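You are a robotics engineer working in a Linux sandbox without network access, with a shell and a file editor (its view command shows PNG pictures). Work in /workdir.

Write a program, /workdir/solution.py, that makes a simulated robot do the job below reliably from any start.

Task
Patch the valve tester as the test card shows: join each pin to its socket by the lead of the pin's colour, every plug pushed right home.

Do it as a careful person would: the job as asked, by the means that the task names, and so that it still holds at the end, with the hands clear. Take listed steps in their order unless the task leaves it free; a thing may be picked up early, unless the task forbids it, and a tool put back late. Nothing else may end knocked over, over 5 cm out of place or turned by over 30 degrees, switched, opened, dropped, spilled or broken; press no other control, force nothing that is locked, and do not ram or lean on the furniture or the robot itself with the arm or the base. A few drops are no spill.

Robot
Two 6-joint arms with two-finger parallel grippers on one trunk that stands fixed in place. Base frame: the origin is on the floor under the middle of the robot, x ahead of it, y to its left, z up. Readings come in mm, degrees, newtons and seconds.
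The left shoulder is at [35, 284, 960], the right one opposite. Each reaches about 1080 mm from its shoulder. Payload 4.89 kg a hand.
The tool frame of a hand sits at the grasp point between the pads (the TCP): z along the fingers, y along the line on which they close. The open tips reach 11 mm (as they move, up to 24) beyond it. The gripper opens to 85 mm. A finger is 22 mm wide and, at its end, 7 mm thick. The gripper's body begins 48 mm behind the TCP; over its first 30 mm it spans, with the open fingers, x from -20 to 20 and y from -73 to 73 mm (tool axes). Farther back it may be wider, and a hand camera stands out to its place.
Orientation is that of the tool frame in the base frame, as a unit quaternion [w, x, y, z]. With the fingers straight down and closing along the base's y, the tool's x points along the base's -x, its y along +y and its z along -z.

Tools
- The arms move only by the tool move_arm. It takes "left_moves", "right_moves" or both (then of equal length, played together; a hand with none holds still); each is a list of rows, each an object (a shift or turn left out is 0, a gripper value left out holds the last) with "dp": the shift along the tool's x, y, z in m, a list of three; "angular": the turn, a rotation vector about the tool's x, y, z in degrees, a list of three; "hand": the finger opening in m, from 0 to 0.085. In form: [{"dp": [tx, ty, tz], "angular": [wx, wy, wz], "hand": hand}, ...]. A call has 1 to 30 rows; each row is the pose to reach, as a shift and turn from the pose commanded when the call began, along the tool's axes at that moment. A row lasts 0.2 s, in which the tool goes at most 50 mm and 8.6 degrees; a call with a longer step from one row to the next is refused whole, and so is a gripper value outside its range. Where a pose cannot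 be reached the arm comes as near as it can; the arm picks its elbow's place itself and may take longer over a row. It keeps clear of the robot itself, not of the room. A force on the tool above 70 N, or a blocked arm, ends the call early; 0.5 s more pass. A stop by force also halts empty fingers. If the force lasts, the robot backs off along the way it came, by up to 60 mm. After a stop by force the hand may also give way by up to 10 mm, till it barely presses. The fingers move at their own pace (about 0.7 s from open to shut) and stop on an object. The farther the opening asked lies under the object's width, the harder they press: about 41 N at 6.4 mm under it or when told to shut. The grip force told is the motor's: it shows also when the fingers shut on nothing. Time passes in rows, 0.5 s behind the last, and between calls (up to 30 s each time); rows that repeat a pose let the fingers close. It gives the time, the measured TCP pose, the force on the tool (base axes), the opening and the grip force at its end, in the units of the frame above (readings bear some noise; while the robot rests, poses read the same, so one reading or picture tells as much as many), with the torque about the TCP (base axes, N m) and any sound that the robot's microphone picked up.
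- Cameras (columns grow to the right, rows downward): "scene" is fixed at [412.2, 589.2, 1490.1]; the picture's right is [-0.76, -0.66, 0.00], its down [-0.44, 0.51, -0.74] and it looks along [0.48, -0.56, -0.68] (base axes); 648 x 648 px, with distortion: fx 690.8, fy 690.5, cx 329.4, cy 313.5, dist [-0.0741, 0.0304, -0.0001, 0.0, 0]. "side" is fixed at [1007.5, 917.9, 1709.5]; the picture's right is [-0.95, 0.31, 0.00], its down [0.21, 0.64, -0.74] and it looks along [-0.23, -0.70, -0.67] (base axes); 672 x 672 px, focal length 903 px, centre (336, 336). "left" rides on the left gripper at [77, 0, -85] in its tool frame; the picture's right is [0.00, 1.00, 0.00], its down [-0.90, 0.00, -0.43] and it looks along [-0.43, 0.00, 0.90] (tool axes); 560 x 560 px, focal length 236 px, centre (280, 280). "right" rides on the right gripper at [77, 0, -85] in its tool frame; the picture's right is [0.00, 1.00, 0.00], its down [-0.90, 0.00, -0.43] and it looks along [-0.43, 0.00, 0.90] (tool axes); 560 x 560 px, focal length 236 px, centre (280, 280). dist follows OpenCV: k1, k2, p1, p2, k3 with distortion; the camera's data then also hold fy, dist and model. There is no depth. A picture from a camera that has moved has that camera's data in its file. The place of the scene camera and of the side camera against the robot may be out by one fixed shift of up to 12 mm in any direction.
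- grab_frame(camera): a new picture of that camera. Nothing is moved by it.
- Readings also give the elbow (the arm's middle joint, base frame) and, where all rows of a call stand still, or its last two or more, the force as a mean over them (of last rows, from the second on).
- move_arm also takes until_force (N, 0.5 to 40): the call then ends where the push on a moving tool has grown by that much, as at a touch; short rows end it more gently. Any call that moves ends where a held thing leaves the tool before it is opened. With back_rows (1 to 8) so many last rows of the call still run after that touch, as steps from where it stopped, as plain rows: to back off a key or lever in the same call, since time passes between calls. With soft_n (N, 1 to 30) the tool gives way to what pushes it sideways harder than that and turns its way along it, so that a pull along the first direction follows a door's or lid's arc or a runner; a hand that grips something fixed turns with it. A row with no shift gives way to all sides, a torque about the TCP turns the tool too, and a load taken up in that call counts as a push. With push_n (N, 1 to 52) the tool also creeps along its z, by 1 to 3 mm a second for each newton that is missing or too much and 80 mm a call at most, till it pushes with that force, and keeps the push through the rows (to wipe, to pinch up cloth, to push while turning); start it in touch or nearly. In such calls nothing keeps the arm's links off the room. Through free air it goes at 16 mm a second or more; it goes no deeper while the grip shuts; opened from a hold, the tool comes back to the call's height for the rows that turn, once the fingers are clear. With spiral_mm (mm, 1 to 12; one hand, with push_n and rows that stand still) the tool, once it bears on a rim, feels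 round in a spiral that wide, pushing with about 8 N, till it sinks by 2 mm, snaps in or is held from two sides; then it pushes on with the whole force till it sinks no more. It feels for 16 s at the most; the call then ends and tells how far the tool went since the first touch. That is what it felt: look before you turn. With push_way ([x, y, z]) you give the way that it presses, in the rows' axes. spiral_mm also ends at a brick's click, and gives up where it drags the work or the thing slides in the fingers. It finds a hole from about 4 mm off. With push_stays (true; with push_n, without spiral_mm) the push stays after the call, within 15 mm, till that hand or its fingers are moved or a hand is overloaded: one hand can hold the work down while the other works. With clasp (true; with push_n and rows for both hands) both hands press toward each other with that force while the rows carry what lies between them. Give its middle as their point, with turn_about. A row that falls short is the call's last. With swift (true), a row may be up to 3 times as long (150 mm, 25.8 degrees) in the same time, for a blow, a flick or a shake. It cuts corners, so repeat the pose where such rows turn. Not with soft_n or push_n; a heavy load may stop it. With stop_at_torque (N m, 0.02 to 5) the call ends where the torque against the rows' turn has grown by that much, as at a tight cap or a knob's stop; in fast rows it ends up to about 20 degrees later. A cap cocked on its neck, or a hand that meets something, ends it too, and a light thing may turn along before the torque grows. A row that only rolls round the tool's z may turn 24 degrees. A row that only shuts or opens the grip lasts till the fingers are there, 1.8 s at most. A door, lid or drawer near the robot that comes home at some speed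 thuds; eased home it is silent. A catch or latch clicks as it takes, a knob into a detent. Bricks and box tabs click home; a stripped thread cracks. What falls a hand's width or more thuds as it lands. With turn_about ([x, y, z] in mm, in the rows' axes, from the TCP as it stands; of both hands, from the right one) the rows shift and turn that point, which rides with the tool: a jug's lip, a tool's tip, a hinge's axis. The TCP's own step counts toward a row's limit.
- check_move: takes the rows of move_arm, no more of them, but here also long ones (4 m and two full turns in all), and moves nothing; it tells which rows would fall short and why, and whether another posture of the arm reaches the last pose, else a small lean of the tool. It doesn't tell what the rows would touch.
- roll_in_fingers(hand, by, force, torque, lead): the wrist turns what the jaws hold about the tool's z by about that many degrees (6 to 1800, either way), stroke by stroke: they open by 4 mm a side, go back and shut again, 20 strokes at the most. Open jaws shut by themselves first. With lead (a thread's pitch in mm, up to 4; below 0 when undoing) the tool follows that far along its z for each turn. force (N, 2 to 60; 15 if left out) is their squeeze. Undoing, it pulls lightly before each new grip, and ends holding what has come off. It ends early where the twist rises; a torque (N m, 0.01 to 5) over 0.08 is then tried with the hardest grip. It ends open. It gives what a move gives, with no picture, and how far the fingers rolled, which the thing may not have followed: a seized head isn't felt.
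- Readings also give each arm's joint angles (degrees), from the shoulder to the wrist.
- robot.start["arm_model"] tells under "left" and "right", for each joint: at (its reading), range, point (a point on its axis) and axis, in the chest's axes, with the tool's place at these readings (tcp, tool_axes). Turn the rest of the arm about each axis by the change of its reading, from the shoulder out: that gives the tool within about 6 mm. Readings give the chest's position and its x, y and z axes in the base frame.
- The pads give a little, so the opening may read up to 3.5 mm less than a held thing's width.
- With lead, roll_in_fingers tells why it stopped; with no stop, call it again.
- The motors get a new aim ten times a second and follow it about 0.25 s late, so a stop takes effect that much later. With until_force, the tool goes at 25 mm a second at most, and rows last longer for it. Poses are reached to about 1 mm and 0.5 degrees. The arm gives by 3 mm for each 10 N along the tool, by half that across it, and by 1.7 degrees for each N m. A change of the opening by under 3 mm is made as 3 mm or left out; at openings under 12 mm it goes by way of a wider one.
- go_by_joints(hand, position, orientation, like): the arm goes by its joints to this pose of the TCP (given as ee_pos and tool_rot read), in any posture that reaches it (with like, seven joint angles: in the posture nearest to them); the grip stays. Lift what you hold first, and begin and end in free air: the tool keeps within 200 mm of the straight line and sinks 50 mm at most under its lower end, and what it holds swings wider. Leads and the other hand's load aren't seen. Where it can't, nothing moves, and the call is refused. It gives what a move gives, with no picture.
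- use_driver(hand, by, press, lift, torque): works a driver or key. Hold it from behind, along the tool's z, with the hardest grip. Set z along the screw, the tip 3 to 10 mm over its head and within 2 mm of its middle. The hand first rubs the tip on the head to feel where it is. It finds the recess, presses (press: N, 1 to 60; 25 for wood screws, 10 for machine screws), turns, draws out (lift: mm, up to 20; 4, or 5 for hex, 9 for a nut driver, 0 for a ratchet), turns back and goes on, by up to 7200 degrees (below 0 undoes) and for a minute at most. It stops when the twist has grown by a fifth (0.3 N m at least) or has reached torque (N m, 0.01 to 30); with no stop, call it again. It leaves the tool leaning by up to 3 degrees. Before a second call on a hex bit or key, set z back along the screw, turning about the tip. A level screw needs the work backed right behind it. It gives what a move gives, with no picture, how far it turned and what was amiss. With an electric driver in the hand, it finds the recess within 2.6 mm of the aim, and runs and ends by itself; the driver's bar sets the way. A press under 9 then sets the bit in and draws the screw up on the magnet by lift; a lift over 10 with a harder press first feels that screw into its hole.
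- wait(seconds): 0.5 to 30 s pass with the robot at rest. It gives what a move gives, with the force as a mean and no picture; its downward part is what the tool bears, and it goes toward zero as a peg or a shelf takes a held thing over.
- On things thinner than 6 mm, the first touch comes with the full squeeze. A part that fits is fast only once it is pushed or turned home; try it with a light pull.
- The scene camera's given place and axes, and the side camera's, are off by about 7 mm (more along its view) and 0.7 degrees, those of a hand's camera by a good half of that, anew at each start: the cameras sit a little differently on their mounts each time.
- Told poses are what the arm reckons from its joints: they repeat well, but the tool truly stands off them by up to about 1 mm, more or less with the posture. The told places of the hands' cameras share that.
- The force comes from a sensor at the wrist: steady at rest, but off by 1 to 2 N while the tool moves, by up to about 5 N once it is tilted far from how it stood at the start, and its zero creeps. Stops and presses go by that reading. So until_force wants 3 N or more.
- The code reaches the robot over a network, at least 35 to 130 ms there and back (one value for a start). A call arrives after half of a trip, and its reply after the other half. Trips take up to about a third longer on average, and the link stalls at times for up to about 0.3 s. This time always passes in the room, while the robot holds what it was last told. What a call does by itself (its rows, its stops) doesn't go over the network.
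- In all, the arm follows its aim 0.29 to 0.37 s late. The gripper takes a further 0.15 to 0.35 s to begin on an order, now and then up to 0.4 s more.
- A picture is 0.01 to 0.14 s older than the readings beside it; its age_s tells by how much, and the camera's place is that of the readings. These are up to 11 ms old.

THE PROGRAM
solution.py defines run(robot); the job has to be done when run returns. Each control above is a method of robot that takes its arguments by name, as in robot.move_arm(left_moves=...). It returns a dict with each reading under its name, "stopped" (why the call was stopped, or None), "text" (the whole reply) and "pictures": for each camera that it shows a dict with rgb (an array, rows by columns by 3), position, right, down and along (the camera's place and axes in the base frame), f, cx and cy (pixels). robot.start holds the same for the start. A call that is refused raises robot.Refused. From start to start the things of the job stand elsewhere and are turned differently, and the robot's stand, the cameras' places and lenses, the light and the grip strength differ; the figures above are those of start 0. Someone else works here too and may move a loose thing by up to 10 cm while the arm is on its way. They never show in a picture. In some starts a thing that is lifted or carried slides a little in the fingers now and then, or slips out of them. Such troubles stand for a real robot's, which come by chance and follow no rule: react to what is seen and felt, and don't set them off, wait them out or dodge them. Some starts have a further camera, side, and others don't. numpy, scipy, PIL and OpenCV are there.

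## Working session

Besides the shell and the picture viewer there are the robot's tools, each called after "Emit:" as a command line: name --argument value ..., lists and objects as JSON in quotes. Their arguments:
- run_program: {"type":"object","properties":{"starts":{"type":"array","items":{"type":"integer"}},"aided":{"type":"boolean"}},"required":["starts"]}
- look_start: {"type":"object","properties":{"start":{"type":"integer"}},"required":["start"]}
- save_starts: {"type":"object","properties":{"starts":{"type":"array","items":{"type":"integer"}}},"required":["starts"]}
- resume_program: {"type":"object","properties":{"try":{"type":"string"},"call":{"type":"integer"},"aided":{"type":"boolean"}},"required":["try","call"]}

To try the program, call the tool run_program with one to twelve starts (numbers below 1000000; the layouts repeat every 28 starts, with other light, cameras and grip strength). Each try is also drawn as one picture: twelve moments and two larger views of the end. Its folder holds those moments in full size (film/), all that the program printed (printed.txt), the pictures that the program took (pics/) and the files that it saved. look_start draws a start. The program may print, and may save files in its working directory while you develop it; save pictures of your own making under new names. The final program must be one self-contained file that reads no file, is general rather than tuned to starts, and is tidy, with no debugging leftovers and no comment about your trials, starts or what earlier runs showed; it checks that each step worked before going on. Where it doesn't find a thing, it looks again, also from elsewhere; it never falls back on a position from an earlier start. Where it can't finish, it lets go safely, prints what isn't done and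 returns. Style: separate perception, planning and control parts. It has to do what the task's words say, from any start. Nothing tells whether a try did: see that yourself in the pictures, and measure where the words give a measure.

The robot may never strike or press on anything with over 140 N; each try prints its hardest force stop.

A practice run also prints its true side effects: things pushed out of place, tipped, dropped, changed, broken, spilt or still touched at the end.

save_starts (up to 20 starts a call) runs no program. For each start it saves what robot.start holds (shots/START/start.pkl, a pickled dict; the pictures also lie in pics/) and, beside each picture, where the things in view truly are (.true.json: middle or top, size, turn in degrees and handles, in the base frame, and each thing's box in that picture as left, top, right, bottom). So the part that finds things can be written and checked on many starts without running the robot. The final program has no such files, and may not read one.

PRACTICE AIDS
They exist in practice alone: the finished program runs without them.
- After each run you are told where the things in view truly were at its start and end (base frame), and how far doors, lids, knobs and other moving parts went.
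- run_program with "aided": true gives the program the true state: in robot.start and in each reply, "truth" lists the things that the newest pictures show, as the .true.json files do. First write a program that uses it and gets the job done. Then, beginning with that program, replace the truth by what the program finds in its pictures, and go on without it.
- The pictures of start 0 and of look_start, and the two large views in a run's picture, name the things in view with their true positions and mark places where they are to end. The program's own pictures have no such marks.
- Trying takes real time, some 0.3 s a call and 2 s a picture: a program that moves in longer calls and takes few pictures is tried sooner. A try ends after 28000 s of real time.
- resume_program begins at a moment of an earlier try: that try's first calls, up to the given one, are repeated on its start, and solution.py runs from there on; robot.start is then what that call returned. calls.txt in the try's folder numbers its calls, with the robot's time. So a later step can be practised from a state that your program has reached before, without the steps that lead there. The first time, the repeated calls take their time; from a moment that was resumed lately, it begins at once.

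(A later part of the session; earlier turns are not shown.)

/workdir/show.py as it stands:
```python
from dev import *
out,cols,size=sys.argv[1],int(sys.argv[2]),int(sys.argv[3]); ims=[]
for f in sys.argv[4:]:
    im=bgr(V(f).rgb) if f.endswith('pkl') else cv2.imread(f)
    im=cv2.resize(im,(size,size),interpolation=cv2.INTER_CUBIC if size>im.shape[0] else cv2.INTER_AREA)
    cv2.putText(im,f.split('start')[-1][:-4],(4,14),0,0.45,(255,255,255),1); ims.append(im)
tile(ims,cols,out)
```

Emit:
run_program --starts '[2,4,5,6,8,19,11,12]' --aided true

```text
start 2: the program ran to its end; ended at 1467 s after 651 calls; force stops 0; side effects: none; picture: runs/015_start2/film.png
truly, at the start (base frame, mm): brown test lead middle [712.0, 197.0, 743.0]; brown test plug middle [700.0, 111.0, 746.0], turned 3.0 degrees; brown test plug middle [734.0, 112.0, 746.0], turned 3.0 degrees; red test lead middle [866.0, -448.0, 743.0]; red test plug middle [846.0, -363.0, 746.0], turned 2.0 degrees; red test plug middle [880.0, -362.0, 746.0], turned 2.0 degrees; orange test lead middle [929.0, 206.0, 743.0]; orange test plug middle [916.0, 120.0, 746.0], turned 3.0 degrees; orange test plug middle [950.0, 121.0, 746.0], turned 3.0 degrees; yellow test lead middle [696.0, -463.0, 743.0]; yellow test plug middle [696.0, -375.0, 746.0], turned -11.0 degrees; yellow test plug middle [729.0, -382.0, 746.0], turned -11.0 degrees; green test lead middle [791.0, 204.0, 743.0]; green test plug middle [779.0, 118.0, 746.0], turned 3.0 degrees; green test plug middle [813.0, 120.0, 746.0], turned 3.0 degrees; blue test lead middle [997.0, -464.0, 743.0]
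truly, at the end (base frame, mm): brown test lead middle [789.0, -9.0, 848.0]; brown test plug middle [773.0, 2.0, 792.0], turned -91.0 degrees; brown test plug middle [836.0, -57.0, 811.0], turned 123.0 degrees; red test lead middle [793.0, -53.0, 874.0]; red test plug middle [779.0, -32.0, 792.0], turned 33.0 degrees; red test plug middle [831.0, -23.0, 811.0], turned -56.0 degrees; orange test lead middle [792.0, -39.0, 881.0]; orange test plug middle [825.0, 10.0, 811.0], turned 161.0 degrees; orange test plug middle [784.0, -65.0, 792.0], turned -169.0 degrees; yellow test lead middle [818.0, -139.0, 877.0]; yellow test plug middle [858.0, -191.0, 811.0], turned 93.0 degrees; yellow test plug middle [789.0, -99.0, 792.0], turned 19.0 degrees; green test lead middle [789.0, -187.0, 870.0]; green test plug middle [863.0, -224.0, 811.0], turned -34.0 degrees; green test plug middle [795.0, -133.0, 793.0], turned -158.0 degrees; blue test lead middle [815.0, -190.0, 855.0]
all done

start 4: the program ran to its end; ended at 1693 s after 782 calls; force stops 0; side effects: none; picture: runs/015_start4/film.png
truly, at the start (base frame, mm): brown test lead middle [692.0, 194.0, 743.0]; brown test plug middle [658.0, 113.0, 746.0], turned -11.0 degrees; brown test plug middle [692.0, 107.0, 746.0], turned -11.0 degrees; red test lead middle [811.0, -358.0, 743.0]; red test plug middle [798.0, -272.0, 746.0], turned -3.0 degrees; red test plug middle [832.0, -273.0, 746.0], turned -3.0 degrees; orange test lead middle [887.0, 294.0, 743.0]; orange test plug middle [869.0, 209.0, 746.0], turned -1.0 degrees; orange test plug middle [903.0, 208.0, 746.0], turned -1.0 degrees; yellow test lead middle [641.0, -216.0, 743.0]; yellow test plug middle [647.0, -129.0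, 746.0], turned -15.0 degrees; yellow test plug middle [679.0, -137.0, 746.0], turned -15.0 degrees; green test lead middle [760.0, 327.0, 743.0]; green test plug middle [725.0, 248.0, 746.0], turned -13.0 degrees; green test plug middle [758.0, 240.0, 746.0], turned -13.0 degrees; blue test lead middle [891.0, -330.0, 743.0]
truly, at the end (base frame, mm): brown test lead middle [810.0, 99.0, 864.0]; brown test plug middle [854.0, 55.0, 811.0], turned -169.0 degrees; brown test plug middle [803.0, 124.0, 792.0], turned -171.0 degrees; red test lead middle [813.0, 65.0, 872.0]; red test plug middle [802.0, 90.0, 792.0], turned 32.0 degrees; red test plug middle [855.0, 89.0, 811.0], turned -70.0 degrees; orange test lead middle [811.0, 85.0, 882.0]; orange test plug middle [856.0, 123.0, 811.0], turned 180.0 degrees; orange test plug middle [802.0, 56.0, 792.0], turned 170.0 degrees; yellow test lead middle [823.0, -15.0, 846.0]; yellow test plug middle [851.0, -81.0, 811.0], turned 96.0 degrees; yellow test plug middle [801.0, 22.0, 792.0], turned 44.0 degrees; green test lead middle [802.0, -54.0, 878.0]; green test plug middle [800.0, -12.0, 792.0], turned -98.0 degrees; green test plug middle [850.0, -115.0, 811.0], turned -107.0 degrees; blue test lead middle [807.0, -75.0, 849.0]
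purple lead: the lead is not where it was
purple lead: the lead is not where it was
purple lead: the lead is not where it was
purple lead: the lead is not where it was
purple lead: the lead is not where it was
purple lead: the lead is not where it was
yellow lead: the pin does not find its hole
all done

start 5: the program ran to its end; ended at 1418 s after 620 calls; force stops 0; side effects: none; picture: runs/015_start5/film.png
truly, at the start (base frame, mm): brown test lead middle [641.0, 149.0, 743.0]; brown test plug middle [628.0, 63.0, 746.0], turned 3.0 degrees; brown test plug middle [662.0, 65.0, 746.0], turned 3.0 degrees; red test lead middle [812.0, -498.0, 743.0]; red test plug middle [794.0, -412.0, 746.0], turned 1.0 degrees; red test plug middle [828.0, -412.0, 746.0], turned 1.0 degrees; orange test lead middle [883.0, 134.0, 743.0]; orange test plug middle [863.0, 49.0, 746.0], turned -2.0 degrees; orange test plug middle [897.0, 48.0, 746.0], turned -2.0 degrees; yellow test lead middle [644.0, -390.0, 743.0]; yellow test plug middle [650.0, -303.0, 746.0], turned -15.0 degrees; yellow test plug middle [682.0, -312.0, 746.0], turned -15.0 degrees; green test lead middle [716.0, 125.0, 743.0]; green test plug middle [723.0, 38.0, 746.0], turned 15.0 degrees; green test plug middle [755.0, 47.0, 746.0], turned 15.0 degrees; blue test lead middle [864.0, -507.0, 743.0]
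truly, at the end (base frame, mm): brown test lead middle [791.0, -53.0, 847.0]; brown test plug middle [777.0, -42.0, 792.0], turned -102.0 degrees; brown test plug middle [827.0, -112.0, 811.0], turned 85.0 degrees; red test lead middle [786.0, -100.0, 874.0]; red test plug middle [776.0, -76.0, 792.0], turned 30.0 degrees; red test plug middle [828.0, -78.0, 811.0], turned -68.0 degrees; orange test lead middle [790.0, -89.0, 880.0]; orange test plug middle [830.0, -44.0, 811.0], turned 135.0 degrees; orange test plug middle [774.0, -110.0, 792.0], turned -179.0 degrees; yellow test lead middle [798.0, -189.0, 873.0]; yellow test plug middle [822.0, -248.0, 811.0], turned 86.0 degrees; yellow test plug middle [773.0, -144.0, 792.0], turned 5.0 degrees; green test lead middle [789.0, -219.0, 877.0]; green test plug middle [772.0, -178.0, 792.0], turned -153.0 degrees; green test plug middle [820.0, -282.0, 811.0], turned -104.0 degrees; blue test lead middle [778.0, -238.0, 853.0]
all done

start 6: the program ran to its end; ended at 1399 s after 615 calls; force stops 0; side effects: none; picture: runs/015_start6/film.png
truly, at the start (base frame, mm): brown test lead middle [684.0, 160.0, 743.0]; brown test plug middle [675.0, 74.0, 746.0], turned 5.0 degrees; brown test plug middle [708.0, 77.0, 746.0], turned 5.0 degrees; red test lead middle [814.0, -421.0, 743.0]; red test plug middle [795.0, -336.0, 746.0], turned 1.0 degrees; red test plug middle [829.0, -335.0, 746.0], turned 1.0 degrees; orange test lead middle [883.0, 242.0, 743.0]; orange test plug middle [865.0, 157.0, 746.0], turned 0.0 degrees; orange test plug middle [899.0, 156.0, 746.0], turned 0.0 degrees; yellow test lead middle [637.0, -427.0, 743.0]; yellow test plug middle [653.0, -341.0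, 746.0], turned -22.0 degrees; yellow test plug middle [684.0, -353.0, 746.0], turned -21.0 degrees; green test lead middle [739.0, 251.0, 743.0]; green test plug middle [722.0, 165.0, 746.0], turned 0.0 degrees; green test plug middle [756.0, 165.0, 746.0], turned 0.0 degrees; blue test lead middle [955.0, -398.0, 743.0]
truly, at the end (base frame, mm): brown test lead middle [791.0, 31.0, 881.0]; brown test plug middle [839.0, -4.0, 811.0], turned 172.0 degrees; brown test plug middle [786.0, 64.0, 792.0], turned -171.0 degrees; red test lead middle [797.0, 8.0, 876.0]; red test plug middle [787.0, 30.0, 792.0], turned 21.0 degrees; red test plug middle [839.0, 30.0, 811.0], turned -63.0 degrees; orange test lead middle [798.0, 20.0, 881.0]; orange test plug middle [839.0, 64.0, 811.0], turned 131.0 degrees; orange test plug middle [787.0, -4.0, 792.0], turned 178.0 degrees; yellow test lead middle [814.0, -83.0, 874.0]; yellow test plug middle [840.0, -140.0, 811.0], turned 83.0 degrees; yellow test plug middle [787.0, -38.0, 792.0], turned 10.0 degrees; green test lead middle [800.0, -116.0, 879.0]; green test plug middle [787.0, -72.0, 793.0], turned -112.0 degrees; green test plug middle [840.0, -174.0, 811.0], turned -105.0 degrees; blue test lead middle [795.0, -136.0, 853.0]
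all done

start 8: the program ran to its end; ended at 1464 s after 651 calls; force stops 0; side effects: none; picture: runs/015_start8/film.png
truly, at the start (base frame, mm): brown test lead middle [634.0, 149.0, 743.0]; brown test plug middle [631.0, 62.0, 746.0], turned 9.0 degrees; brown test plug middle [664.0, 67.0, 746.0], turned 9.0 degrees; red test lead middle [815.0, -432.0, 743.0]; red test plug middle [798.0, -347.0, 746.0], turned 0.0 degrees; red test plug middle [832.0, -347.0, 746.0], turned 0.0 degrees; orange test lead middle [886.0, 199.0, 743.0]; orange test plug middle [868.0, 113.0, 746.0], turned 0.0 degrees; orange test plug middle [902.0, 113.0, 746.0], turned 0.0 degrees; yellow test lead middle [633.0, -351.0, 743.0]; yellow test plug middle [636.0, -264.0, 746.0], turned -13.0 degrees; yellow test plug middle [669.0, -272.0, 746.0], turned -13.0 degrees; green test lead middle [758.0, 240.0, 743.0]; green test plug middle [726.0, 159.0, 746.0], turned -10.0 degrees; green test plug middle [760.0, 153.0, 746.0], turned -10.0 degrees; blue test lead middle [892.0, -435.0, 743.0]
truly, at the end (base frame, mm): brown test lead middle [733.0, -23.0, 876.0]; brown test plug middle [789.0, -43.0, 811.0], turned 112.0 degrees; brown test plug middle [734.0, 23.0, 792.0], turned -165.0 degrees; red test lead middle [746.0, -34.0, 874.0]; red test plug middle [735.0, -11.0, 792.0], turned 30.0 degrees; red test plug middle [788.0, -9.0, 811.0], turned -63.0 degrees; orange test lead middle [748.0, -24.0, 880.0]; orange test plug middle [786.0, 25.0, 811.0], turned 116.0 degrees; orange test plug middle [737.0, -45.0, 792.0], turned -179.0 degrees; yellow test lead middle [768.0, -122.0, 872.0]; yellow test plug middle [795.0, -179.0, 811.0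], turned 94.0 degrees; yellow test plug middle [738.0, -79.0, 792.0], turned 8.0 degrees; green test lead middle [735.0, -169.0, 874.0]; green test plug middle [797.0, -213.0, 811.0], turned -30.0 degrees; green test plug middle [740.0, -113.0, 792.0], turned 155.0 degrees; blue test lead middle [750.0, -176.0, 852.0]
all done

start 19: the program ran to its end; ended at 1061 s after 530 calls; force stops 0; side effects: vt tester was pushed out of place; picture: runs/015_start19/film.png
truly, at the start (base frame, mm): brown test lead middle [733.0, 127.0, 745.0]; brown test plug middle [698.0, 48.0, 746.0], turned -16.0 degrees; brown test plug middle [730.0, 39.0, 746.0], turned -16.0 degrees; red test lead middle [868.0, -404.0, 743.0]; red test plug middle [850.0, -318.0, 746.0], turned 0.0 degrees; red test plug middle [884.0, -318.0, 746.0], turned 0.0 degrees; orange test lead middle [932.0, 242.0, 743.0]; orange test plug middle [915.0, 156.0, 746.0], turned 0.0 degrees; orange test plug middle [949.0, 156.0, 746.0], turned 0.0 degrees; yellow test lead middle [723.0, -423.0, 743.0]; yellow test plug middle [698.0, -339.0, 746.0], turned 6.0 degrees; yellow test plug middle [733.0, -336.0, 746.0], turned 5.0 degrees; green test lead middle [680.0, 210.0, 743.0]; green test plug middle [697.0, 124.0, 746.0], turned 23.0 degrees; green test plug middle [729.0, 138.0, 746.0], turned 23.0 degrees; blue test lead middle [949.0, -427.0, 743.0]
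truly, at the end (base frame, mm): brown test lead middle [677.0, -124.0, 853.0]; brown test plug middle [687.0, -100.0, 792.0], turned -164.0 degrees; brown test plug middle [690.0, -186.0, 812.0], turned 130.0 degrees; red test lead middle [756.0, -101.0, 817.0]; red test plug middle [709.0, -158.0, 812.0], turned 41.0 degrees; red test plug middle [842.0, -123.0, 746.0], turned 42.0 degrees; orange test lead middle [932.0, 242.0, 743.0]; orange test plug middle [915.0, 156.0, 746.0], turned 0.0 degrees; orange test plug middle [949.0, 156.0, 746.0], turned 0.0 degrees; yellow test lead middle [648.0, -452.0, 774.0]; yellow test plug middle [628.0, -431.0, 710.0], turned 88.0 degrees; yellow test plug middle [634.0, -412.0, 690.0], turned 100.0 degrees; green test lead middle [680.0, 210.0, 743.0]; green test plug middle [697.0, 124.0, 746.0], turned 23.0 degrees; green test plug middle [729.0, 138.0, 746.0], turned 23.0 degrees; blue test lead middle [581.0, -252.0, 875.0]
grey lead: the hanging plug does not keep still
grey lead: a move ended early (stopped in row 17 (right hand): the held thing left the tool; the commanded pose is now the measured one)
red lead: a move ended early (stopped in row 11 (left hand): the held thing left the tool; the commanded pose is now the measured one)
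red lead: the plug does not come out
red lead: the plug does not come out
red lead: the plug does not come out
red lead: the plug does not come out
red lead: the plug does not come out
red lead: the plug does not come out
red lead: the plug does not come out
red lead: the plug does not come out
red lead: the plug does not come out
red lead: the plug does not come out
failed ['_red'] Setback('the plug does not come out')

start 11: the program ran to its end; ended at 1378 s after 610 calls; force stops 0; side effects: none; picture: runs/015_start11/film.png
truly, at the start (base frame, mm): brown test lead middle [716.0, 172.0, 743.0]; brown test plug middle [682.0, 92.0, 746.0], turned -12.0 degrees; brown test plug middle [715.0, 85.0, 746.0], turned -12.0 degrees; red test lead middle [864.0, -376.0, 743.0]; red test plug middle [845.0, -291.0, 746.0], turned 1.0 degrees; red test plug middle [879.0, -291.0, 746.0], turned 1.0 degrees; orange test lead middle [932.0, 242.0, 743.0]; orange test plug middle [915.0, 156.0, 746.0], turned 0.0 degrees; orange test plug middle [949.0, 156.0, 746.0], turned 0.0 degrees; yellow test lead middle [687.0, -274.0, 743.0]; yellow test plug middle [684.0, -187.0, 746.0], turned -9.0 degrees; yellow test plug middle [718.0, -192.0, 746.0], turned -9.0 degrees; green test lead middle [766.0, 265.0, 743.0]; green test plug middle [768.0, 178.0, 746.0], turned 13.0 degrees; green test plug middle [801.0, 185.0, 746.0], turned 13.0 degrees; blue test lead middle [1001.0, -418.0, 743.0]
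truly, at the end (base frame, mm): brown test lead middle [814.0, 59.0, 876.0]; brown test plug middle [857.0, 11.0, 811.0], turned 175.0 degrees; brown test plug middle [805.0, 80.0, 792.0], turned -170.0 degrees; red test lead middle [816.0, 22.0, 873.0]; red test plug middle [805.0, 46.0, 792.0], turned 40.0 degrees; red test plug middle [857.0, 45.0, 811.0], turned -88.0 degrees; orange test lead middle [818.0, 38.0, 882.0]; orange test plug middle [858.0, 79.0, 811.0], turned 175.0 degrees; orange test plug middle [804.0, 12.0, 792.0], turned -171.0 degrees; yellow test lead middle [831.0, -64.0, 869.0]; yellow test plug middle [855.0, -125.0, 811.0], turned 100.0 degrees; yellow test plug middle [804.0, -22.0, 792.0], turned -24.0 degrees; green test lead middle [816.0, -100.0, 879.0]; green test plug middle [803.0, -56.0, 792.0], turned -113.0 degrees; green test plug middle [854.0, -159.0, 811.0], turned -105.0 degrees; blue test lead middle [809.0, -119.0, 854.0]
all done

start 12: the program ran to its end; ended at 977 s after 482 calls; force stops 0; side effects: vt grey lead a is still touched; picture: runs/015_start12/film.png
truly, at the start (base frame, mm): brown test lead middle [729.0, 331.0, 743.0]; brown test plug middle [698.0, 250.0, 746.0], turned -10.0 degrees; brown test plug middle [732.0, 244.0, 746.0], turned -10.0 degrees; red test lead middle [855.0, -350.0, 743.0]; red test plug middle [847.0, -263.0, 746.0], turned -6.0 degrees; red test plug middle [880.0, -266.0, 746.0], turned -6.0 degrees; orange test lead middle [933.0, 334.0, 743.0]; orange test plug middle [915.0, 248.0, 746.0], turned -1.0 degrees; orange test plug middle [949.0, 248.0, 746.0], turned -1.0 degrees; yellow test lead middle [696.0, -254.0, 743.0]; yellow test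 plug middle [703.0, -167.0, 746.0], turned -16.0 degrees; yellow test plug middle [735.0, -176.0, 746.0], turned -16.0 degrees; green test lead middle [789.0, 295.0, 743.0]; green test plug middle [772.0, 209.0, 746.0], turned 1.0 degrees; green test plug middle [806.0, 209.0, 746.0], turned 1.0 degrees; blue test lead middle [930.0, -334.0, 743.0]
truly, at the end (base frame, mm): brown test lead middle [729.0, 331.0, 743.0]; brown test plug middle [698.0, 250.0, 746.0], turned -10.0 degrees; brown test plug middle [732.0, 244.0, 746.0], turned -10.0 degrees; red test lead middle [855.0, -350.0, 743.0]; red test plug middle [847.0, -263.0, 746.0], turned -6.0 degrees; orange test lead middle [933.0, 334.0, 743.0]; orange test plug middle [915.0, 248.0, 746.0], turned -1.0 degrees; orange test plug middle [949.0, 248.0, 746.0], turned -1.0 degrees; yellow test lead middle [863.0, -23.0, 869.0]; yellow test plug middle [874.0, -88.0, 811.0], turned 92.0 degrees; yellow test plug middle [835.0, 20.0, 792.0], turned -10.0 degrees; green test lead middle [789.0, 295.0, 743.0]; green test plug middle [772.0, 209.0, 746.0], turned 1.0 degrees; green test plug middle [806.0, 209.0, 746.0], turned 1.0 degrees; blue test lead middle [829.0, -76.0, 849.0]; blue test plug middle [826.0, -48.0, 792.0], turned 34.0 degrees
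yellow lead: the pin does not find its hole
grey lead: no plug hangs from the hand
grey lead: no plug hangs from the hand
grey lead: no plug hangs from the hand
grey lead: no plug hangs from the hand
grey lead: no plug hangs from the hand
grey lead: no plug hangs from the hand
grey lead: no plug hangs from the hand
grey lead: no plug hangs from the hand
grey lead: no plug hangs from the hand
grey lead: no plug hangs from the hand
grey lead: no plug hangs from the hand
failed ['_grey'] Setback('no plug hangs from the hand')
```

```bash
cd /workdir && ls runs/015_start2 | tail -12 && python show.py v/a.png 4 420 $(for s in 2 4 5 6 8 11; do ls runs/015_start$s/s*_end.pkl | sed -n '1p;4p'; done)
```

```text
s164_left_draw_back_white.pkl
s165_scene_draw_back_white.jpg
s166_left_draw_back_white.pkl
s167_scene_draw_back_white.jpg
s168_left_draw_back_white.pkl
s169_scene_draw_back_white.jpg
s170_left_run_end.pkl
s171_left_run_end.pkl
s172_right_run_end.pkl
s173_right_run_end.pkl
solution.py
survey.pkl
```

View /workdir/v/a.png

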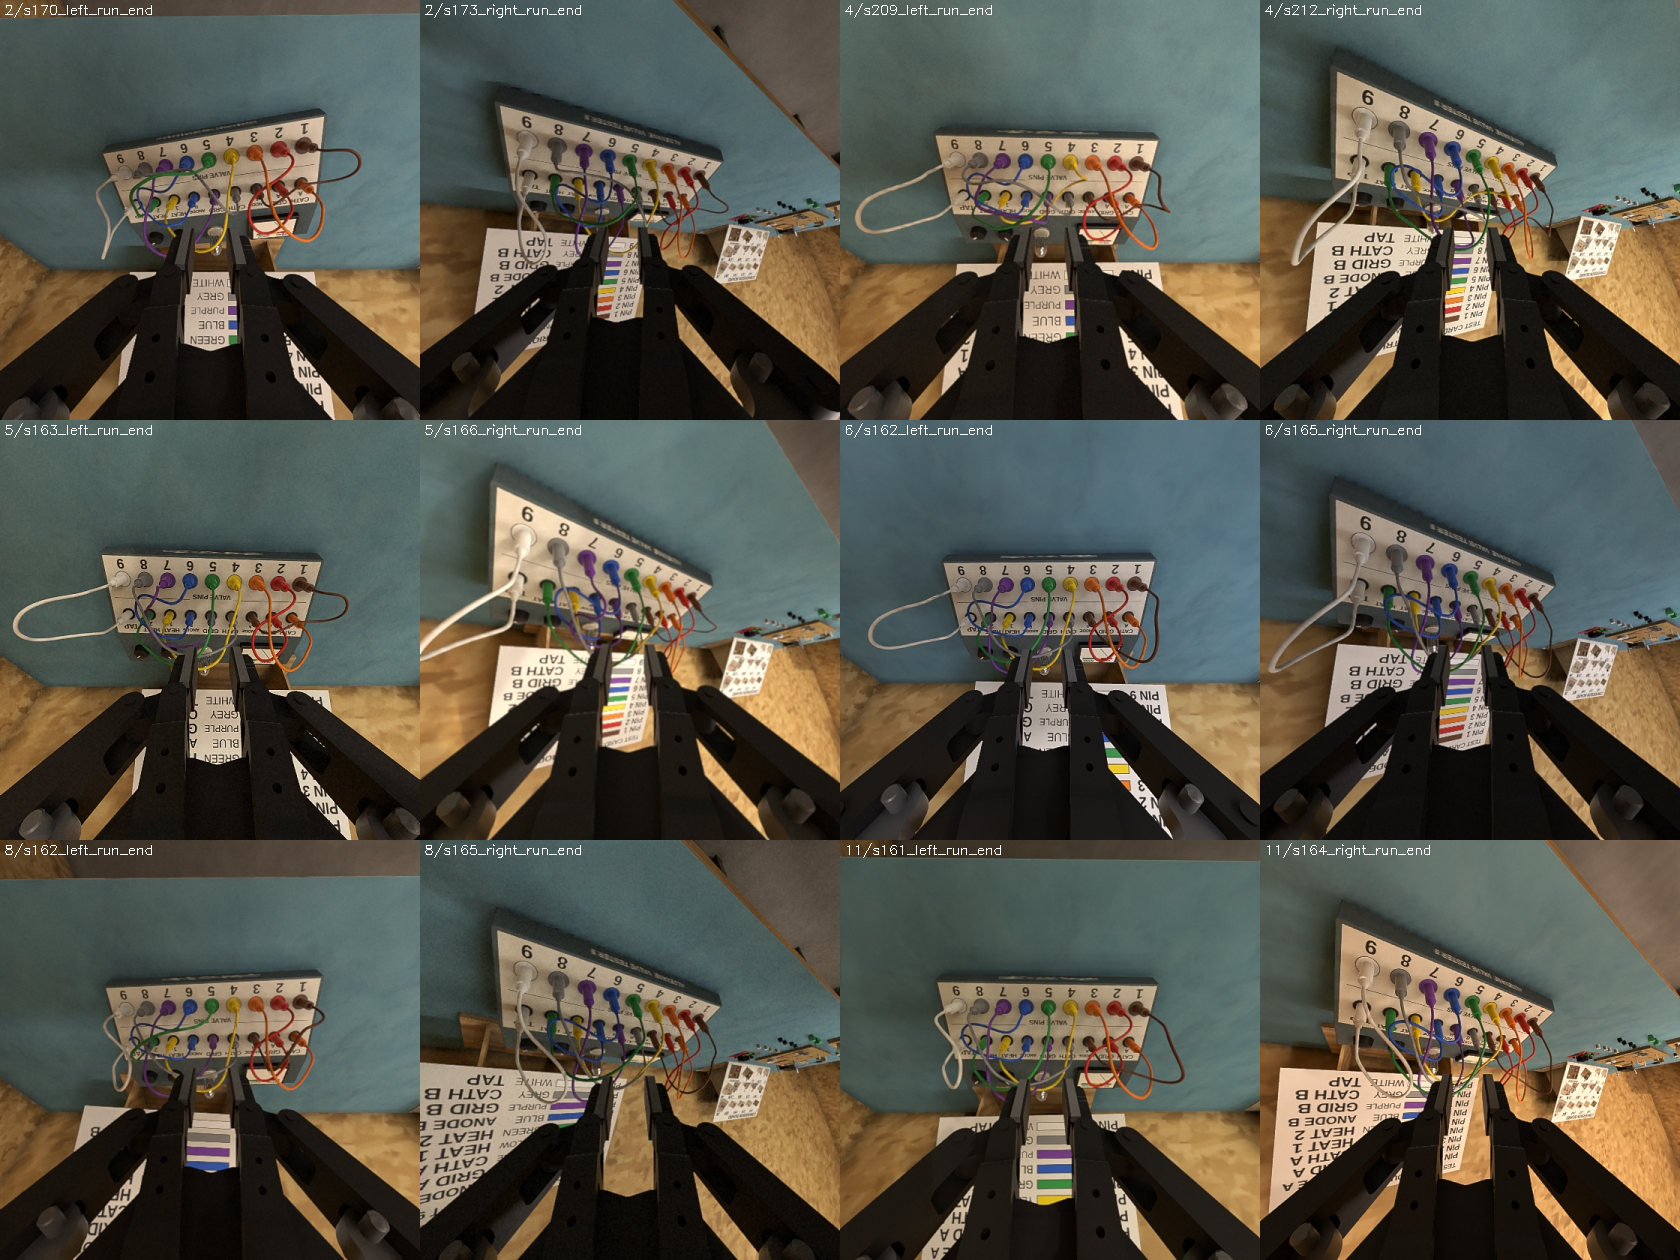

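```bash
cd /workdir && for s in 2 4 5 6 8 11 12 19; do echo "== $s"; grep -E "SETBACK|SHED|SHORT|^order" runs/015_start$s/log.txt | cut -c1-160 | uniq -c; done; grep -n "=====" runs/015_start19/log.txt
```

```text
== 2
      1 order [blue, purple, yellow, grey, brown, red, orange, green, white]
      4 SHED
== 4
      1 order [blue, purple, yellow, grey, brown, red, orange, green, white]
      6 SETBACK purple the lead is not where it was
      1 SETBACK yellow the pin does not find its hole
== 5
      1 order [blue, purple, yellow, grey, brown, red, orange, green, white]
== 6
      1 order [blue, purple, yellow, grey, brown, red, orange, green, white]
== 8
      1 order [blue, purple, yellow, grey, brown, red, orange, green, white]
== 11
      1 order [blue, purple, yellow, grey, brown, red, orange, green, white]
== 12
      1 order [blue, purple, yellow, grey, brown, red, orange, green, white]
      1 SETBACK yellow the pin does not find its hole
     11 SETBACK grey no plug hangs from the hand
== 19
      1 order [blue, purple, grey, brown, red, orange, yellow, green, white]
      1 SETBACK grey the hanging plug does not keep still
      1 SETBACK grey a move ended early (stopped in row 17 (right hand): the held thing left the tool; the commanded pose is now the measured one)
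      5 SHED
      1 SETBACK red a move ended early (stopped in row 11 (left hand): the held thing left the tool; the commanded pose is now the measured one)
     10 SETBACK red the plug does not come out
40:===== blue
124:===== purple
207:===== grey
309:===== brown
441:===== red
670:    TAG[0]='_'+c; self.arms._grips=self.grips; note('=====',c); return _patch(self,c)
```

```bash
cd /workdir && awk '/===== red/,0' runs/015_start19/log.txt | cut -c1-260 | sed -e 's/real=[0-9]* //' | sed -n '28,85p'
```

```text
TAKEN 11.50 Plug(mid [810.7 268.4 839.4] ax [ 0.01 -0.07 -1.  ]) 39.29 [-0.1 -0.7 -0.1] 0.78
   [360] swing t=778.6 n=20  L [ 814.4  309.8 1033. ] e=0.3/0.1 F=[1.5 1.  0.3] o=11.5 R [775.9 222.7 862.7] e=1.0/0.1 F=[ 1.7 -0.3 -0.1] o=11.5  
   [361] release t=780.0 n=1  R [775.9 222.7 862.7] e=0.0/0.1 F=[ 1.  -0.6  0.2] o=45.1  
   [362] release t=781.9 n=6  R [760.2 188.4 909.1] e=0.2/0.1 F=[ 1.9 -0.3 -1.3] o=45.1  
   [363] watch_hanging t=785.7 n=15  R [719.5 252.3 938.1] e=0.6/0.3 F=[ 0.9 -1.  -1. ] o=45.1  
   [365] snap s099_right_watch_hanging_red
   [366] watch_hanging t=793.7 n=13  R [744.3 195.8 938.5] e=0.7/0.2 F=[ 1.5 -1.2 -1.4] o=45.1  
   [367] snap s100_right_watch_hanging_red
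hanging Plug(mid [789.5 246.  836.5] ax [ 0.27  0.17 -0.95]) 0.80 expected [786.4 246.6 832.1] held Plug(mid [ 818.3  315.3 1015.9] ax [ 0.31  0.66 -0.68])
   [368] take_hanging t=796.0 n=6  R [760.  202.  878.9] e=0.8/0.1 F=[ 2.   0.4 -0.2] o=45.1  
   [369] snap s101_right_take_hanging_red
refit Plug(mid [789.2 245.9 836.8] ax [ 0.27  0.17 -0.95]) 0.77
   [370] take_hanging t=798.1 n=6  R [782.8 235.9 849.7] e=1.1/0.1 F=[ 2.2 -0.9  0.1] o=45.1  
   [371] settle t=799.0 n=1  R [782.1 237.  851. ] e=1.0/0.2 F=[ 1.9 -1.  -0.3] o=45.1  
   [372] settle t=799.9 n=1  R [781.8 235.3 849.7] e=1.3/0.4 F=[ 1.8 -0.5 -1.7] o=45.1  
   [373] take_hanging t=801.3 n=1  R [781.3 235.5 850.1] e=0.7/0.0 F=[ 1.7 -0.6 -0.7] o=12.0  
grip right Plug(mid [ 3.7  0.  18.3] ax [ 0.63 -0.    0.78])
   [374] snap s102_right_take_hanging_red
TAKEN 12.00 Plug(mid [790.3 245.5 837. ] ax [ 0.27  0.17 -0.95]) 39.06 [-0.  -1.6  0. ] 0.80
ways {left: [[8.42, 0.00], [0.08, -15.00]], right: [[6.84, -55.00], [0.19, 0.00]]} right
   [375] swing t=806.5 n=20  L [726.3 137.9 987.7] e=0.5/0.4 F=[2.7 1.1 1.5] o=11.5 R [ 849.3   23.8 1013.2] e=1.4/0.4 F=[ 2.3 -1.2 -2.3] o=12.0  
   [376] snap s103_left_tester_has_moved_red
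tester [1.3 0.4 0.3] 0.01 13
   [377] plug_first t=813.2 n=6 {'until_force': 7.0} L [765.3 133.6 882.5] e=1.3/0.3 F=[2.  0.3 2. ] o=11.5 R [899.1  19.3 874.2] e=0.5/0.3 F=[ 2.5 -0.2 -0.9] o=12.0  
   [378] plug_first t=815.4 n=2 {'until_force': 7.0} L [744.8 136.4 874.7] e=1.0/0.6 F=[2.7 1.1 2.1] o=11.5 R [863.3  22.5 861.1] e=1.5/1.0 F=[ 8.  -1.9 -1.1] o=12.0  
   [379] snap s104_right_feel_panel_red
hover [0.6 0.5 0.5] 9 [23.8 -1.5 43.1] 39.06 0.77
   [380] feel_panel t=816.6 n=1 {'until_force': 7.0} R [862.3  25.  853.9] e=2.2/0.6 F=[10.2 -4.  -1.2] o=12.0  
   [381] sink t=819.2 n=14 {'until_force': 6} R [865.   25.7 844.6] e=11.9/0.2 F=[ 4.5 -2.1  0.5] o=12.0 STOP stopped in row 10 (right hand): the force on the tool changed by as much as was asked; the commanded pose now lies on the row's li 
   [382] snap s105_right_feel_panel_red
touch 0.12 [-0.2  0.5  0.3] 7 [23.7 -1.2 43.7] 39.06 0.75
   [383] find_hole t=820.7 n=3  R [866.   22.6 847.6] e=1.3/0.5 F=[ 4.  -0.7 -0.8] o=12.0  
   [384] sink t=822.6 n=8 {'until_force': 7} R [867.8  23.  844.4] e=7.8/0.3 F=[ 3.5 -1.   0. ] o=12.0 STOP stopped in row 7 (right hand): the force on the tool changed by as much as was asked; the commanded pose now lies on the row's lin 
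   [385] sink t=824.3 n=5 {'until_force': 9} R [869.7  22.7 841.4] e=4.4/0.5 F=[ 3.5 -0.9  5.8] o=12.0  
DAB [0. 0.] [1.22, 4.69] [-0.8 -0.1]
   [386] sink t=827.8 n=22 {'until_force': 24} R [871.7  23.3 837.2] e=30.2/0.5 F=[-0.9 -0.2  5.7] o=12.0 STOP stopped in row 15 (right hand): the force on the tool changed by as much as was asked; the commanded pose now lies on the row's li 
PUSH 24 9.37 False
   [387] regrip t=829.9 n=1  R [870.6  23.7 839. ] e=2.1/0.4 F=[1.8 1.1 0.2] o=15.1  
   [388] regrip t=831.2 n=1  R [870.7  22.9 838.8] e=0.8/0.5 F=[2.1 1.8 1.8] o=12.0  
grip right Plug(mid [ 5.1 -0.  19.3] ax [0.62 0.   0.78])
   [389] sink t=834.8 n=19 {'until_force': 32} R [873.9  23.1 829.4] e=20.2/1.0 F=[0.4 0.5 2.3] o=12.0 STOP stopped in row 15 (right hand): the force on the tool changed by as much as was asked; the commanded pose now lies on the row's li [heard: sna
PUSH 32 19.30 True
   [390] snap s106_right_plug_in_red
   [391] draw_back t=837.0 n=1  R [872.5  25.7 830.5] e=3.2/0.7 F=[-1.7  4.1  1.5] o=22.3  
   [392] draw_back t=838.1 n=6 {'until_force': 7.0} R [869.8  25.3 832.4] e=136.9/0.6 F=[ 1.3  1.9 -0.5] o=22.8 STOP stopped in row 2 (right hand): the force on the tool changed by as much as was asked; the commanded pose now lies on the row's lin 
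SHED
   [393] snap s107_right_draw_back_red
   [394] snap s108_scene_draw_back_red.jpg
   truth [[[887.00, 27.00, 811.00], 63.00, 20], [[757.00, 132.00, 858.00], -10.00, 20]]
   [395] draw_back t=839.9 n=10 {'until_force': 7.0} R [875.9  23.6 828.4] e=94.8/19.8 F=[ 2.8  3.4 -0.2] o=22.8 STOP stopped in row 5 (right hand): the force on the tool changed by as much as was asked; the commanded pose now lies on the row's lin 
SHED
   [396] snap s109_right_draw_back_red
   [397] snap s110_scene_draw_back_red.jpg
   truth [[[887.00, 27.00, 812.00], 63.00, 20], [[757.00, 132.00, 858.00], -10.00, 20]]
   [398] draw_back t=841.3 n=8 {'until_force': 7.0} R [878.9  22.1 827.8] e=97.0/16.3 F=[ 4.6 -0.2  2. ] o=23.2 STOP stopped in row 3 (right hand): the force on the tool changed by as much as was asked; the commanded pose now lies on the row's lin 
SHED
   [399] snap s111_right_draw_back_red
   [400] snap s112_scene_draw_back_red.jpg
```

```bash
cd /workdir && awk '/===== red/,0' runs/015_start19/log.txt | sed -e 's/real=[0-9]* //; s/: the force on the tool changed.*//' | cut -c1-220 | sed -n '86,135p'; python show.py v/a.png 4 420 runs/015_start19/s1{04,06,07,08,09,11,13,15,17,18,19,20}_*
```

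```text
   truth [[[887.00, 27.00, 812.00], 67.00, 20], [[757.00, 132.00, 858.00], -10.00, 20]]
   [401] draw_back t=842.6 n=8 {'until_force': 7.0} R [879.8  21.9 828.2] e=96.4/17.7 F=[ 1.8 -0.2  1.1] o=23.2 STOP stopped in row 3 (right hand)
   [402] rest t=845.4 n=16  R [ 642.  -232.9  958.7] e=181.5/18.7 F=[ 1.2 -0.9 -1.2] o=23.2 STOP stopped in row 11 (left hand): the held thing left the tool; the commanded pose is now the measured one [heard: thud]
SETBACK red a move ended early (stopped in row 11 (left hand): the held thing left the tool; the commanded pose is now the measured one)
   [403] snap s113_left_patch_red
   [404] snap s114_right_patch_red
   [405] snap s115_scene_patch_red.jpg
   truth [[[709.00, -158.00, 812.00], 40.00, 20], [[857.00, -135.00, 764.00], -117.00, 35]]
   [407] rest t=850.3 n=11  L [ 539.8  369.4 1020.9] e=1.1/0.2 F=[2.4 0.3 0. ] o=0.0  
   [408] pull_out t=853.7 n=10  R [806.2 -43.1 923.2] e=0.5/0.1 F=[ 2.2 -0.2 -0.2] o=23.2  
   [409] pull_out t=857.9 n=4 {'until_force': 7.0} R [866.   -3.9 867.8] e=0.9/0.1 F=[ 2.6 -0.3 -0.6] o=23.2  
   [410] pull_out t=859.6 n=2 {'until_force': 7.0} R [842.3  -1.  861. ] e=1.1/0.2 F=[ 2.8 -0.3 -0.7] o=23.2  
   [411] snap s116_right_pull_out_red
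   [412] pull_out t=862.4 n=3 {'until_force': 7.0} R [875.4  22.  828.6] e=1.1/0.4 F=[ 1.8 -0.7 -0.3] o=23.2  
   [413] pull_out t=863.7 n=1  R [875.3  22.  829.7] e=1.1/0.0 F=[ 2.1 -0.6 -0.1] o=0.0  
   [414] draw_back t=865.2 n=1  R [875.3  22.  829.7] e=0.0/0.0 F=[ 2.1 -0.3 -0.2] o=22.8  
   [415] draw_back t=871.4 n=6 {'until_force': 7.0} R [783.5 -40.3 914.6] e=0.8/0.2 F=[ 1.7  0.2 -1.5] o=22.8  
SETBACK red the plug does not come out
   [416] snap s117_left_patch_red
   [417] snap s118_right_patch_red
   [418] snap s119_scene_patch_red.jpg
   truth [[[709.00, -158.00, 812.00], 40.00, 20], [[842.00, -123.00, 746.00], 42.00, 90]]
   [420] pull_out t=874.5 n=2  R [806.5 -43.7 923.6] e=0.6/0.1 F=[ 2.1 -0.8 -1.6] o=22.8  
   [421] pull_out t=878.7 n=4 {'until_force': 7.0} R [865.4  -2.9 868. ] e=0.7/0.1 F=[ 2.6 -1.8 -0.2] o=22.8  
   [422] pull_out t=880.4 n=2 {'until_force': 7.0} R [843.   -1.2 860.4] e=0.9/0.2 F=[ 2.8 -1.  -0.8] o=22.8  
   [423] snap s120_right_pull_out_red
   [424] pull_out t=883.1 n=3 {'until_force': 7.0} R [874.7  21.4 828.9] e=0.9/0.1 F=[ 1.8 -0.7 -1.3] o=22.8  
   [425] pull_out t=884.4 n=1  R [875.   21.5 829.6] e=0.8/0.0 F=[ 1.7 -1.4 -0.7] o=0.0  
   [426] draw_back t=885.9 n=1  R [875.   21.5 829.6] e=0.0/0.0 F=[ 1.9 -1.6 -0.5] o=22.8  
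   [427] draw_back t=892.1 n=6 {'until_force': 7.0} R [783.2 -40.5 915.1] e=0.9/0.0 F=[ 2.9 -1.2 -0.9] o=22.8  
SETBACK red the plug does not come out
   [428] snap s121_left_patch_red
   [429] snap s122_right_patch_red
   [430] snap s123_scene_patch_red.jpg
   truth [[[709.00, -158.00, 812.00], 40.00, 20], [[842.00, -123.00, 746.00], 42.00, 90]]
   [432] pull_out t=895.2 n=2  R [806.7 -43.8 923. ] e=0.4/0.1 F=[ 2.9 -1.2 -1.3] o=22.8  
   [433] pull_out t=899.4 n=3 {'until_force': 7.0} R [865.5  -3.6 867.2] e=1.3/0.1 F=[ 1.8 -0.1 -0.6] o=22.8  
   [434] pull_out t=901.0 n=2 {'until_force': 7.0} R [842.2  -0.5 860.9] e=1.0/0.4 F=[ 2.1 -1.4  0.2] o=22.8  
   [435] snap s124_right_pull_out_red
   [436] pull_out t=903.8 n=3 {'until_force': 7.0} R [875.   21.3 829.1] e=0.6/0.1 F=[ 2.5 -0.6 -1.6] o=22.8  
   [437] pull_out t=905.3 n=1  R [875.   21.2 829.1] e=0.1/0.0 F=[ 2.2 -0.4 -1.4] o=0.0  
   [438] draw_back t=906.8 n=1  R [875.   21.3 829.1] e=0.1/0.0 F=[ 2.6 -0.7 -1.2] o=22.8  
   [439] draw_back t=913.0 n=6 {'until_force': 7.0} R [782.9 -41.  914.4] e=0.5/0.0 F=[ 2.5 -0.5 -1.5] o=22.8  
SETBACK red the plug does not come out
   [440] snap s125_left_patch_red
   [441] snap s126_right_patch_red
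   [442] snap s127_scene_patch_red.jpg
   truth [[[709.00, -158.00, 812.00], 40.00, 20], [[842.00, -123.00, 746.00], 42.00, 90]]
   [444] pull_out t=916.1 n=2  R [806.4 -44.  923.1] e=0.6/0.1 F=[ 2.6 -0.8 -1.4] o=22.8  
   [445] pull_out t=920.4 n=4 {'until_force': 7.0} R [865.8  -2.8 869.2] e=0.9/0.1 F=[ 2.6 -1.2 -0.5] o=22.8  
```

View /workdir/v/a.png

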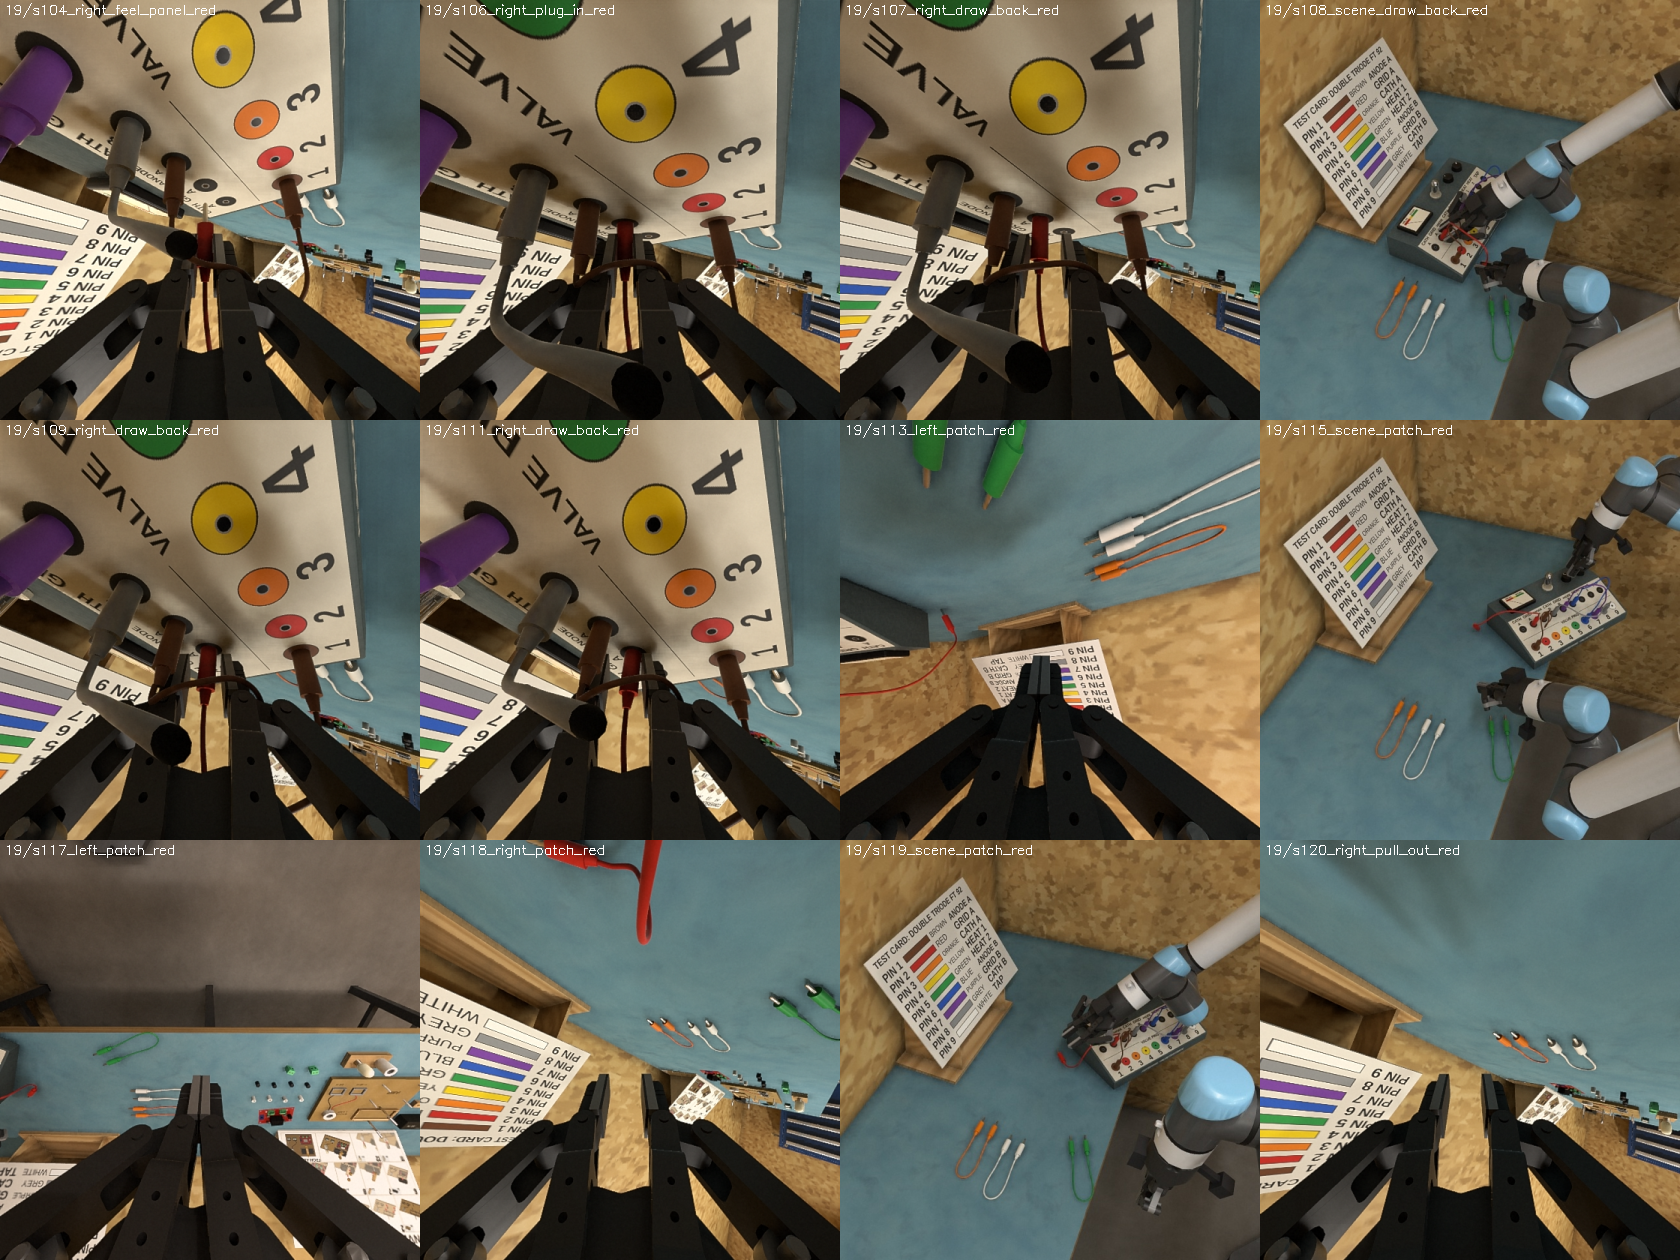

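```bash
cd /workdir && cat > st.py <<'E'
import sys,re,numpy as np
# per colour: hand/azimuth of first plug, force growth at entry, number of dabs, pushes
for run in sys.argv[1:]:
    L=open(run+'/log.txt').read().split('===== ')[1:]; out=[]
    for blk in L:
        c=blk.split('\n')[0]; w=re.findall(r'ways \{left: \[\[(\S+), (\S+)\], \[(\S+), (\S+)\]\], right: \[\[(\S+), (\S+)\], \[(\S+), (\S+)\]\]\} (\w+)',blk)
        if not w: continue
        w=w[-1]; k=0 if w[8]=='left' else 4
        fs=[]
        for m in re.finditer(r'(plug_first|plug_second|feel_panel) t=.*',blk):
            f=[np.linalg.norm([float(x) for x in g.split()]) for g in re.findall(r'F=\[([^\]]*)\]',m.group(0))]; fs.append(max(f))
        out.append('%s %s%.0f(%.0f)/%.0f F%.0f d%d p%d'%(c[:3],w[8][0].upper(),float(w[k+1]),float(w[k]),float(w[k+3]),max(fs or [0]),blk.count('DAB'),blk.count('PUSH')))
    print(run.split('start')[1],' | '.join(out))
E
python st.py runs/015_start*; grep -B3 -A16 -m1 SHED runs/015_start2/log.txt | sed -e 's/real=[0-9]* //; s/: the force on the tool changed.*//' | grep -v truth | cut -c1-200; python show.py v/a.png 4 420 runs/015_start2/s1{59,60,61,62,63,64,66,68}_*
```

```text
11 blu L75(0)/-15 F4 d2 p2 | pur L75(0)/-15 F4 d2 p2 | yel R-75(0)/15 F3 d2 p2 | gre L75(0)/-15 F5 d2 p3 | bro L75(0)/-15 F4 d2 p2 | red L90(1)/-15 F5 d2 p2 | ora L75(0)/-0 F5 d2 p2 | gre R-75(0)/0 F3 d2 p2 | whi R-75(0)/0 F2 d2 p2
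12 blu L75(0)/-15 F4 d2 p2 | pur L75(0)/-15 F5 d2 p2 | yel R-75(0)/15 F6 d14 p3
19 blu R-55(0)/15 F3 d2 p2 | pur L35(1)/-15 F4 d2 p2 | gre L15(1)/-15 F3 d2 p2 | bro R-0(2)/15 F3 d11 p3 | red R-55(7)/0 F11 d1 p2
2 blu L75(0)/-15 F3 d2 p2 | pur L75(0)/-15 F2 d2 p2 | yel R-75(0)/15 F3 d2 p2 | gre L75(0)/-15 F2 d2 p2 | bro L75(0)/-15 F2 d2 p2 | red L90(1)/-15 F2 d2 p2 | ora L75(0)/-0 F2 d6 p3 | gre R-75(0)/0 F3 d2 p2 | whi R-75(0)/55 F3 d5 p2
4 blu L75(0)/-15 F3 d2 p2 | pur L75(0)/-15 F3 d5 p3 | yel R-75(0)/15 F3 d14 p3 | gre L75(0)/-15 F3 d3 p2 | bro L75(0)/-15 F3 d2 p2 | red L90(1)/-15 F3 d2 p2 | ora L75(0)/-0 F3 d5 p3 | gre R-75(0)/0 F3 d2 p2 | whi R-75(0)/0 F3 d2 p2
5 blu L75(0)/-15 F6 d2 p2 | pur L75(0)/-15 F5 d2 p2 | yel R-75(0)/15 F7 d2 p2 | gre L75(0)/-15 F5 d2 p2 | bro L75(0)/-15 F5 d2 p2 | red L90(1)/-15 F4 d4 p2 | ora L75(0)/-0 F5 d2 p2 | gre R-75(0)/0 F7 d2 p2 | whi R-75(0)/15 F7 d2 p2
6 blu L75(0)/-15 F4 d2 p2 | pur L75(0)/-15 F4 d2 p2 | yel R-75(0)/15 F4 d2 p2 | gre L75(0)/-15 F4 d2 p2 | bro L75(0)/-15 F4 d2 p2 | red L90(1)/-15 F4 d2 p2 | ora L75(0)/-0 F4 d2 p2 | gre R-75(0)/0 F4 d2 p2 | whi R-75(0)/0 F4 d2 p2
8 blu L75(0)/-15 F2 d2 p2 | pur L75(0)/-15 F2 d2 p2 | yel R-75(0)/15 F2 d2 p2 | gre L75(0)/-15 F2 d2 p2 | bro L75(0)/-15 F3 d2 p2 | red L90(1)/-15 F2 d2 p2 | ora L75(0)/-0 F3 d2 p2 | gre R-75(0)/0 F2 d12 p3 | whi R-75(0)/0 F2 d2 p2
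   [626] snap s161_left_plug_in_white
   [627] draw_back t=1429.4 n=1  L [ 800.6 -263.   812.2] e=2.2/0.6 F=[-4.  -5.8  3.2] o=22.0  
   [628] draw_back t=1432.3 n=6 {'until_force': 7.0} L [ 770.8 -241.1  839.3] e=94.3/1.2 F=[-1.  -1.5  3.2] o=22.4 STOP stopped in row 3 (left hand)
SHED
   [629] snap s162_left_draw_back_white
   [630] snap s163_scene_draw_back_white.jpg
   [631] draw_back t=1434.2 n=10 {'until_force': 7.0} L [ 777.3 -244.5  835.7] e=91.7/17.7 F=[2.4 3.1 2.4] o=22.9 STOP stopped in row 5 (left hand)
SHED
   [632] snap s164_left_draw_back_white
   [633] snap s165_scene_draw_back_white.jpg
   [634] draw_back t=1435.8 n=8 {'until_force': 7.0} L [ 780.5 -243.2  835.7] e=95.1/14.6 F=[2.2 4.5 2.1] o=23.1 STOP stopped in row 4 (left hand)
SHED
   [635] snap s166_left_draw_back_white
   [636] snap s167_scene_draw_back_white.jpg
   [637] draw_back t=1438.1 n=9 {'until_force': 7.0} L [ 773.  -245.6  835.7] e=85.0/4.8 F=[-2.6  0.   3.6] o=22.9 STOP stopped in row 7 (left hand)
SHED
   [638] snap s168_left_draw_back_whiteTraceback (most recent call last):
  File "/workdir/show.py", line 4, in <module>
    im=bgr(V(f).rgb) if f.endswith('pkl') else cv2.imread(f)
           ~^^^
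  File "/workdir/dev.py", line 6, in V
    d=pickle.load(open(f,'rb')); d['rgb']=cv2.imdecode(d['rgb'],1)[:,:,::-1]
                                                       ~^^^^^^^
TypeError: tuple indices must be integers or slices, not str
```

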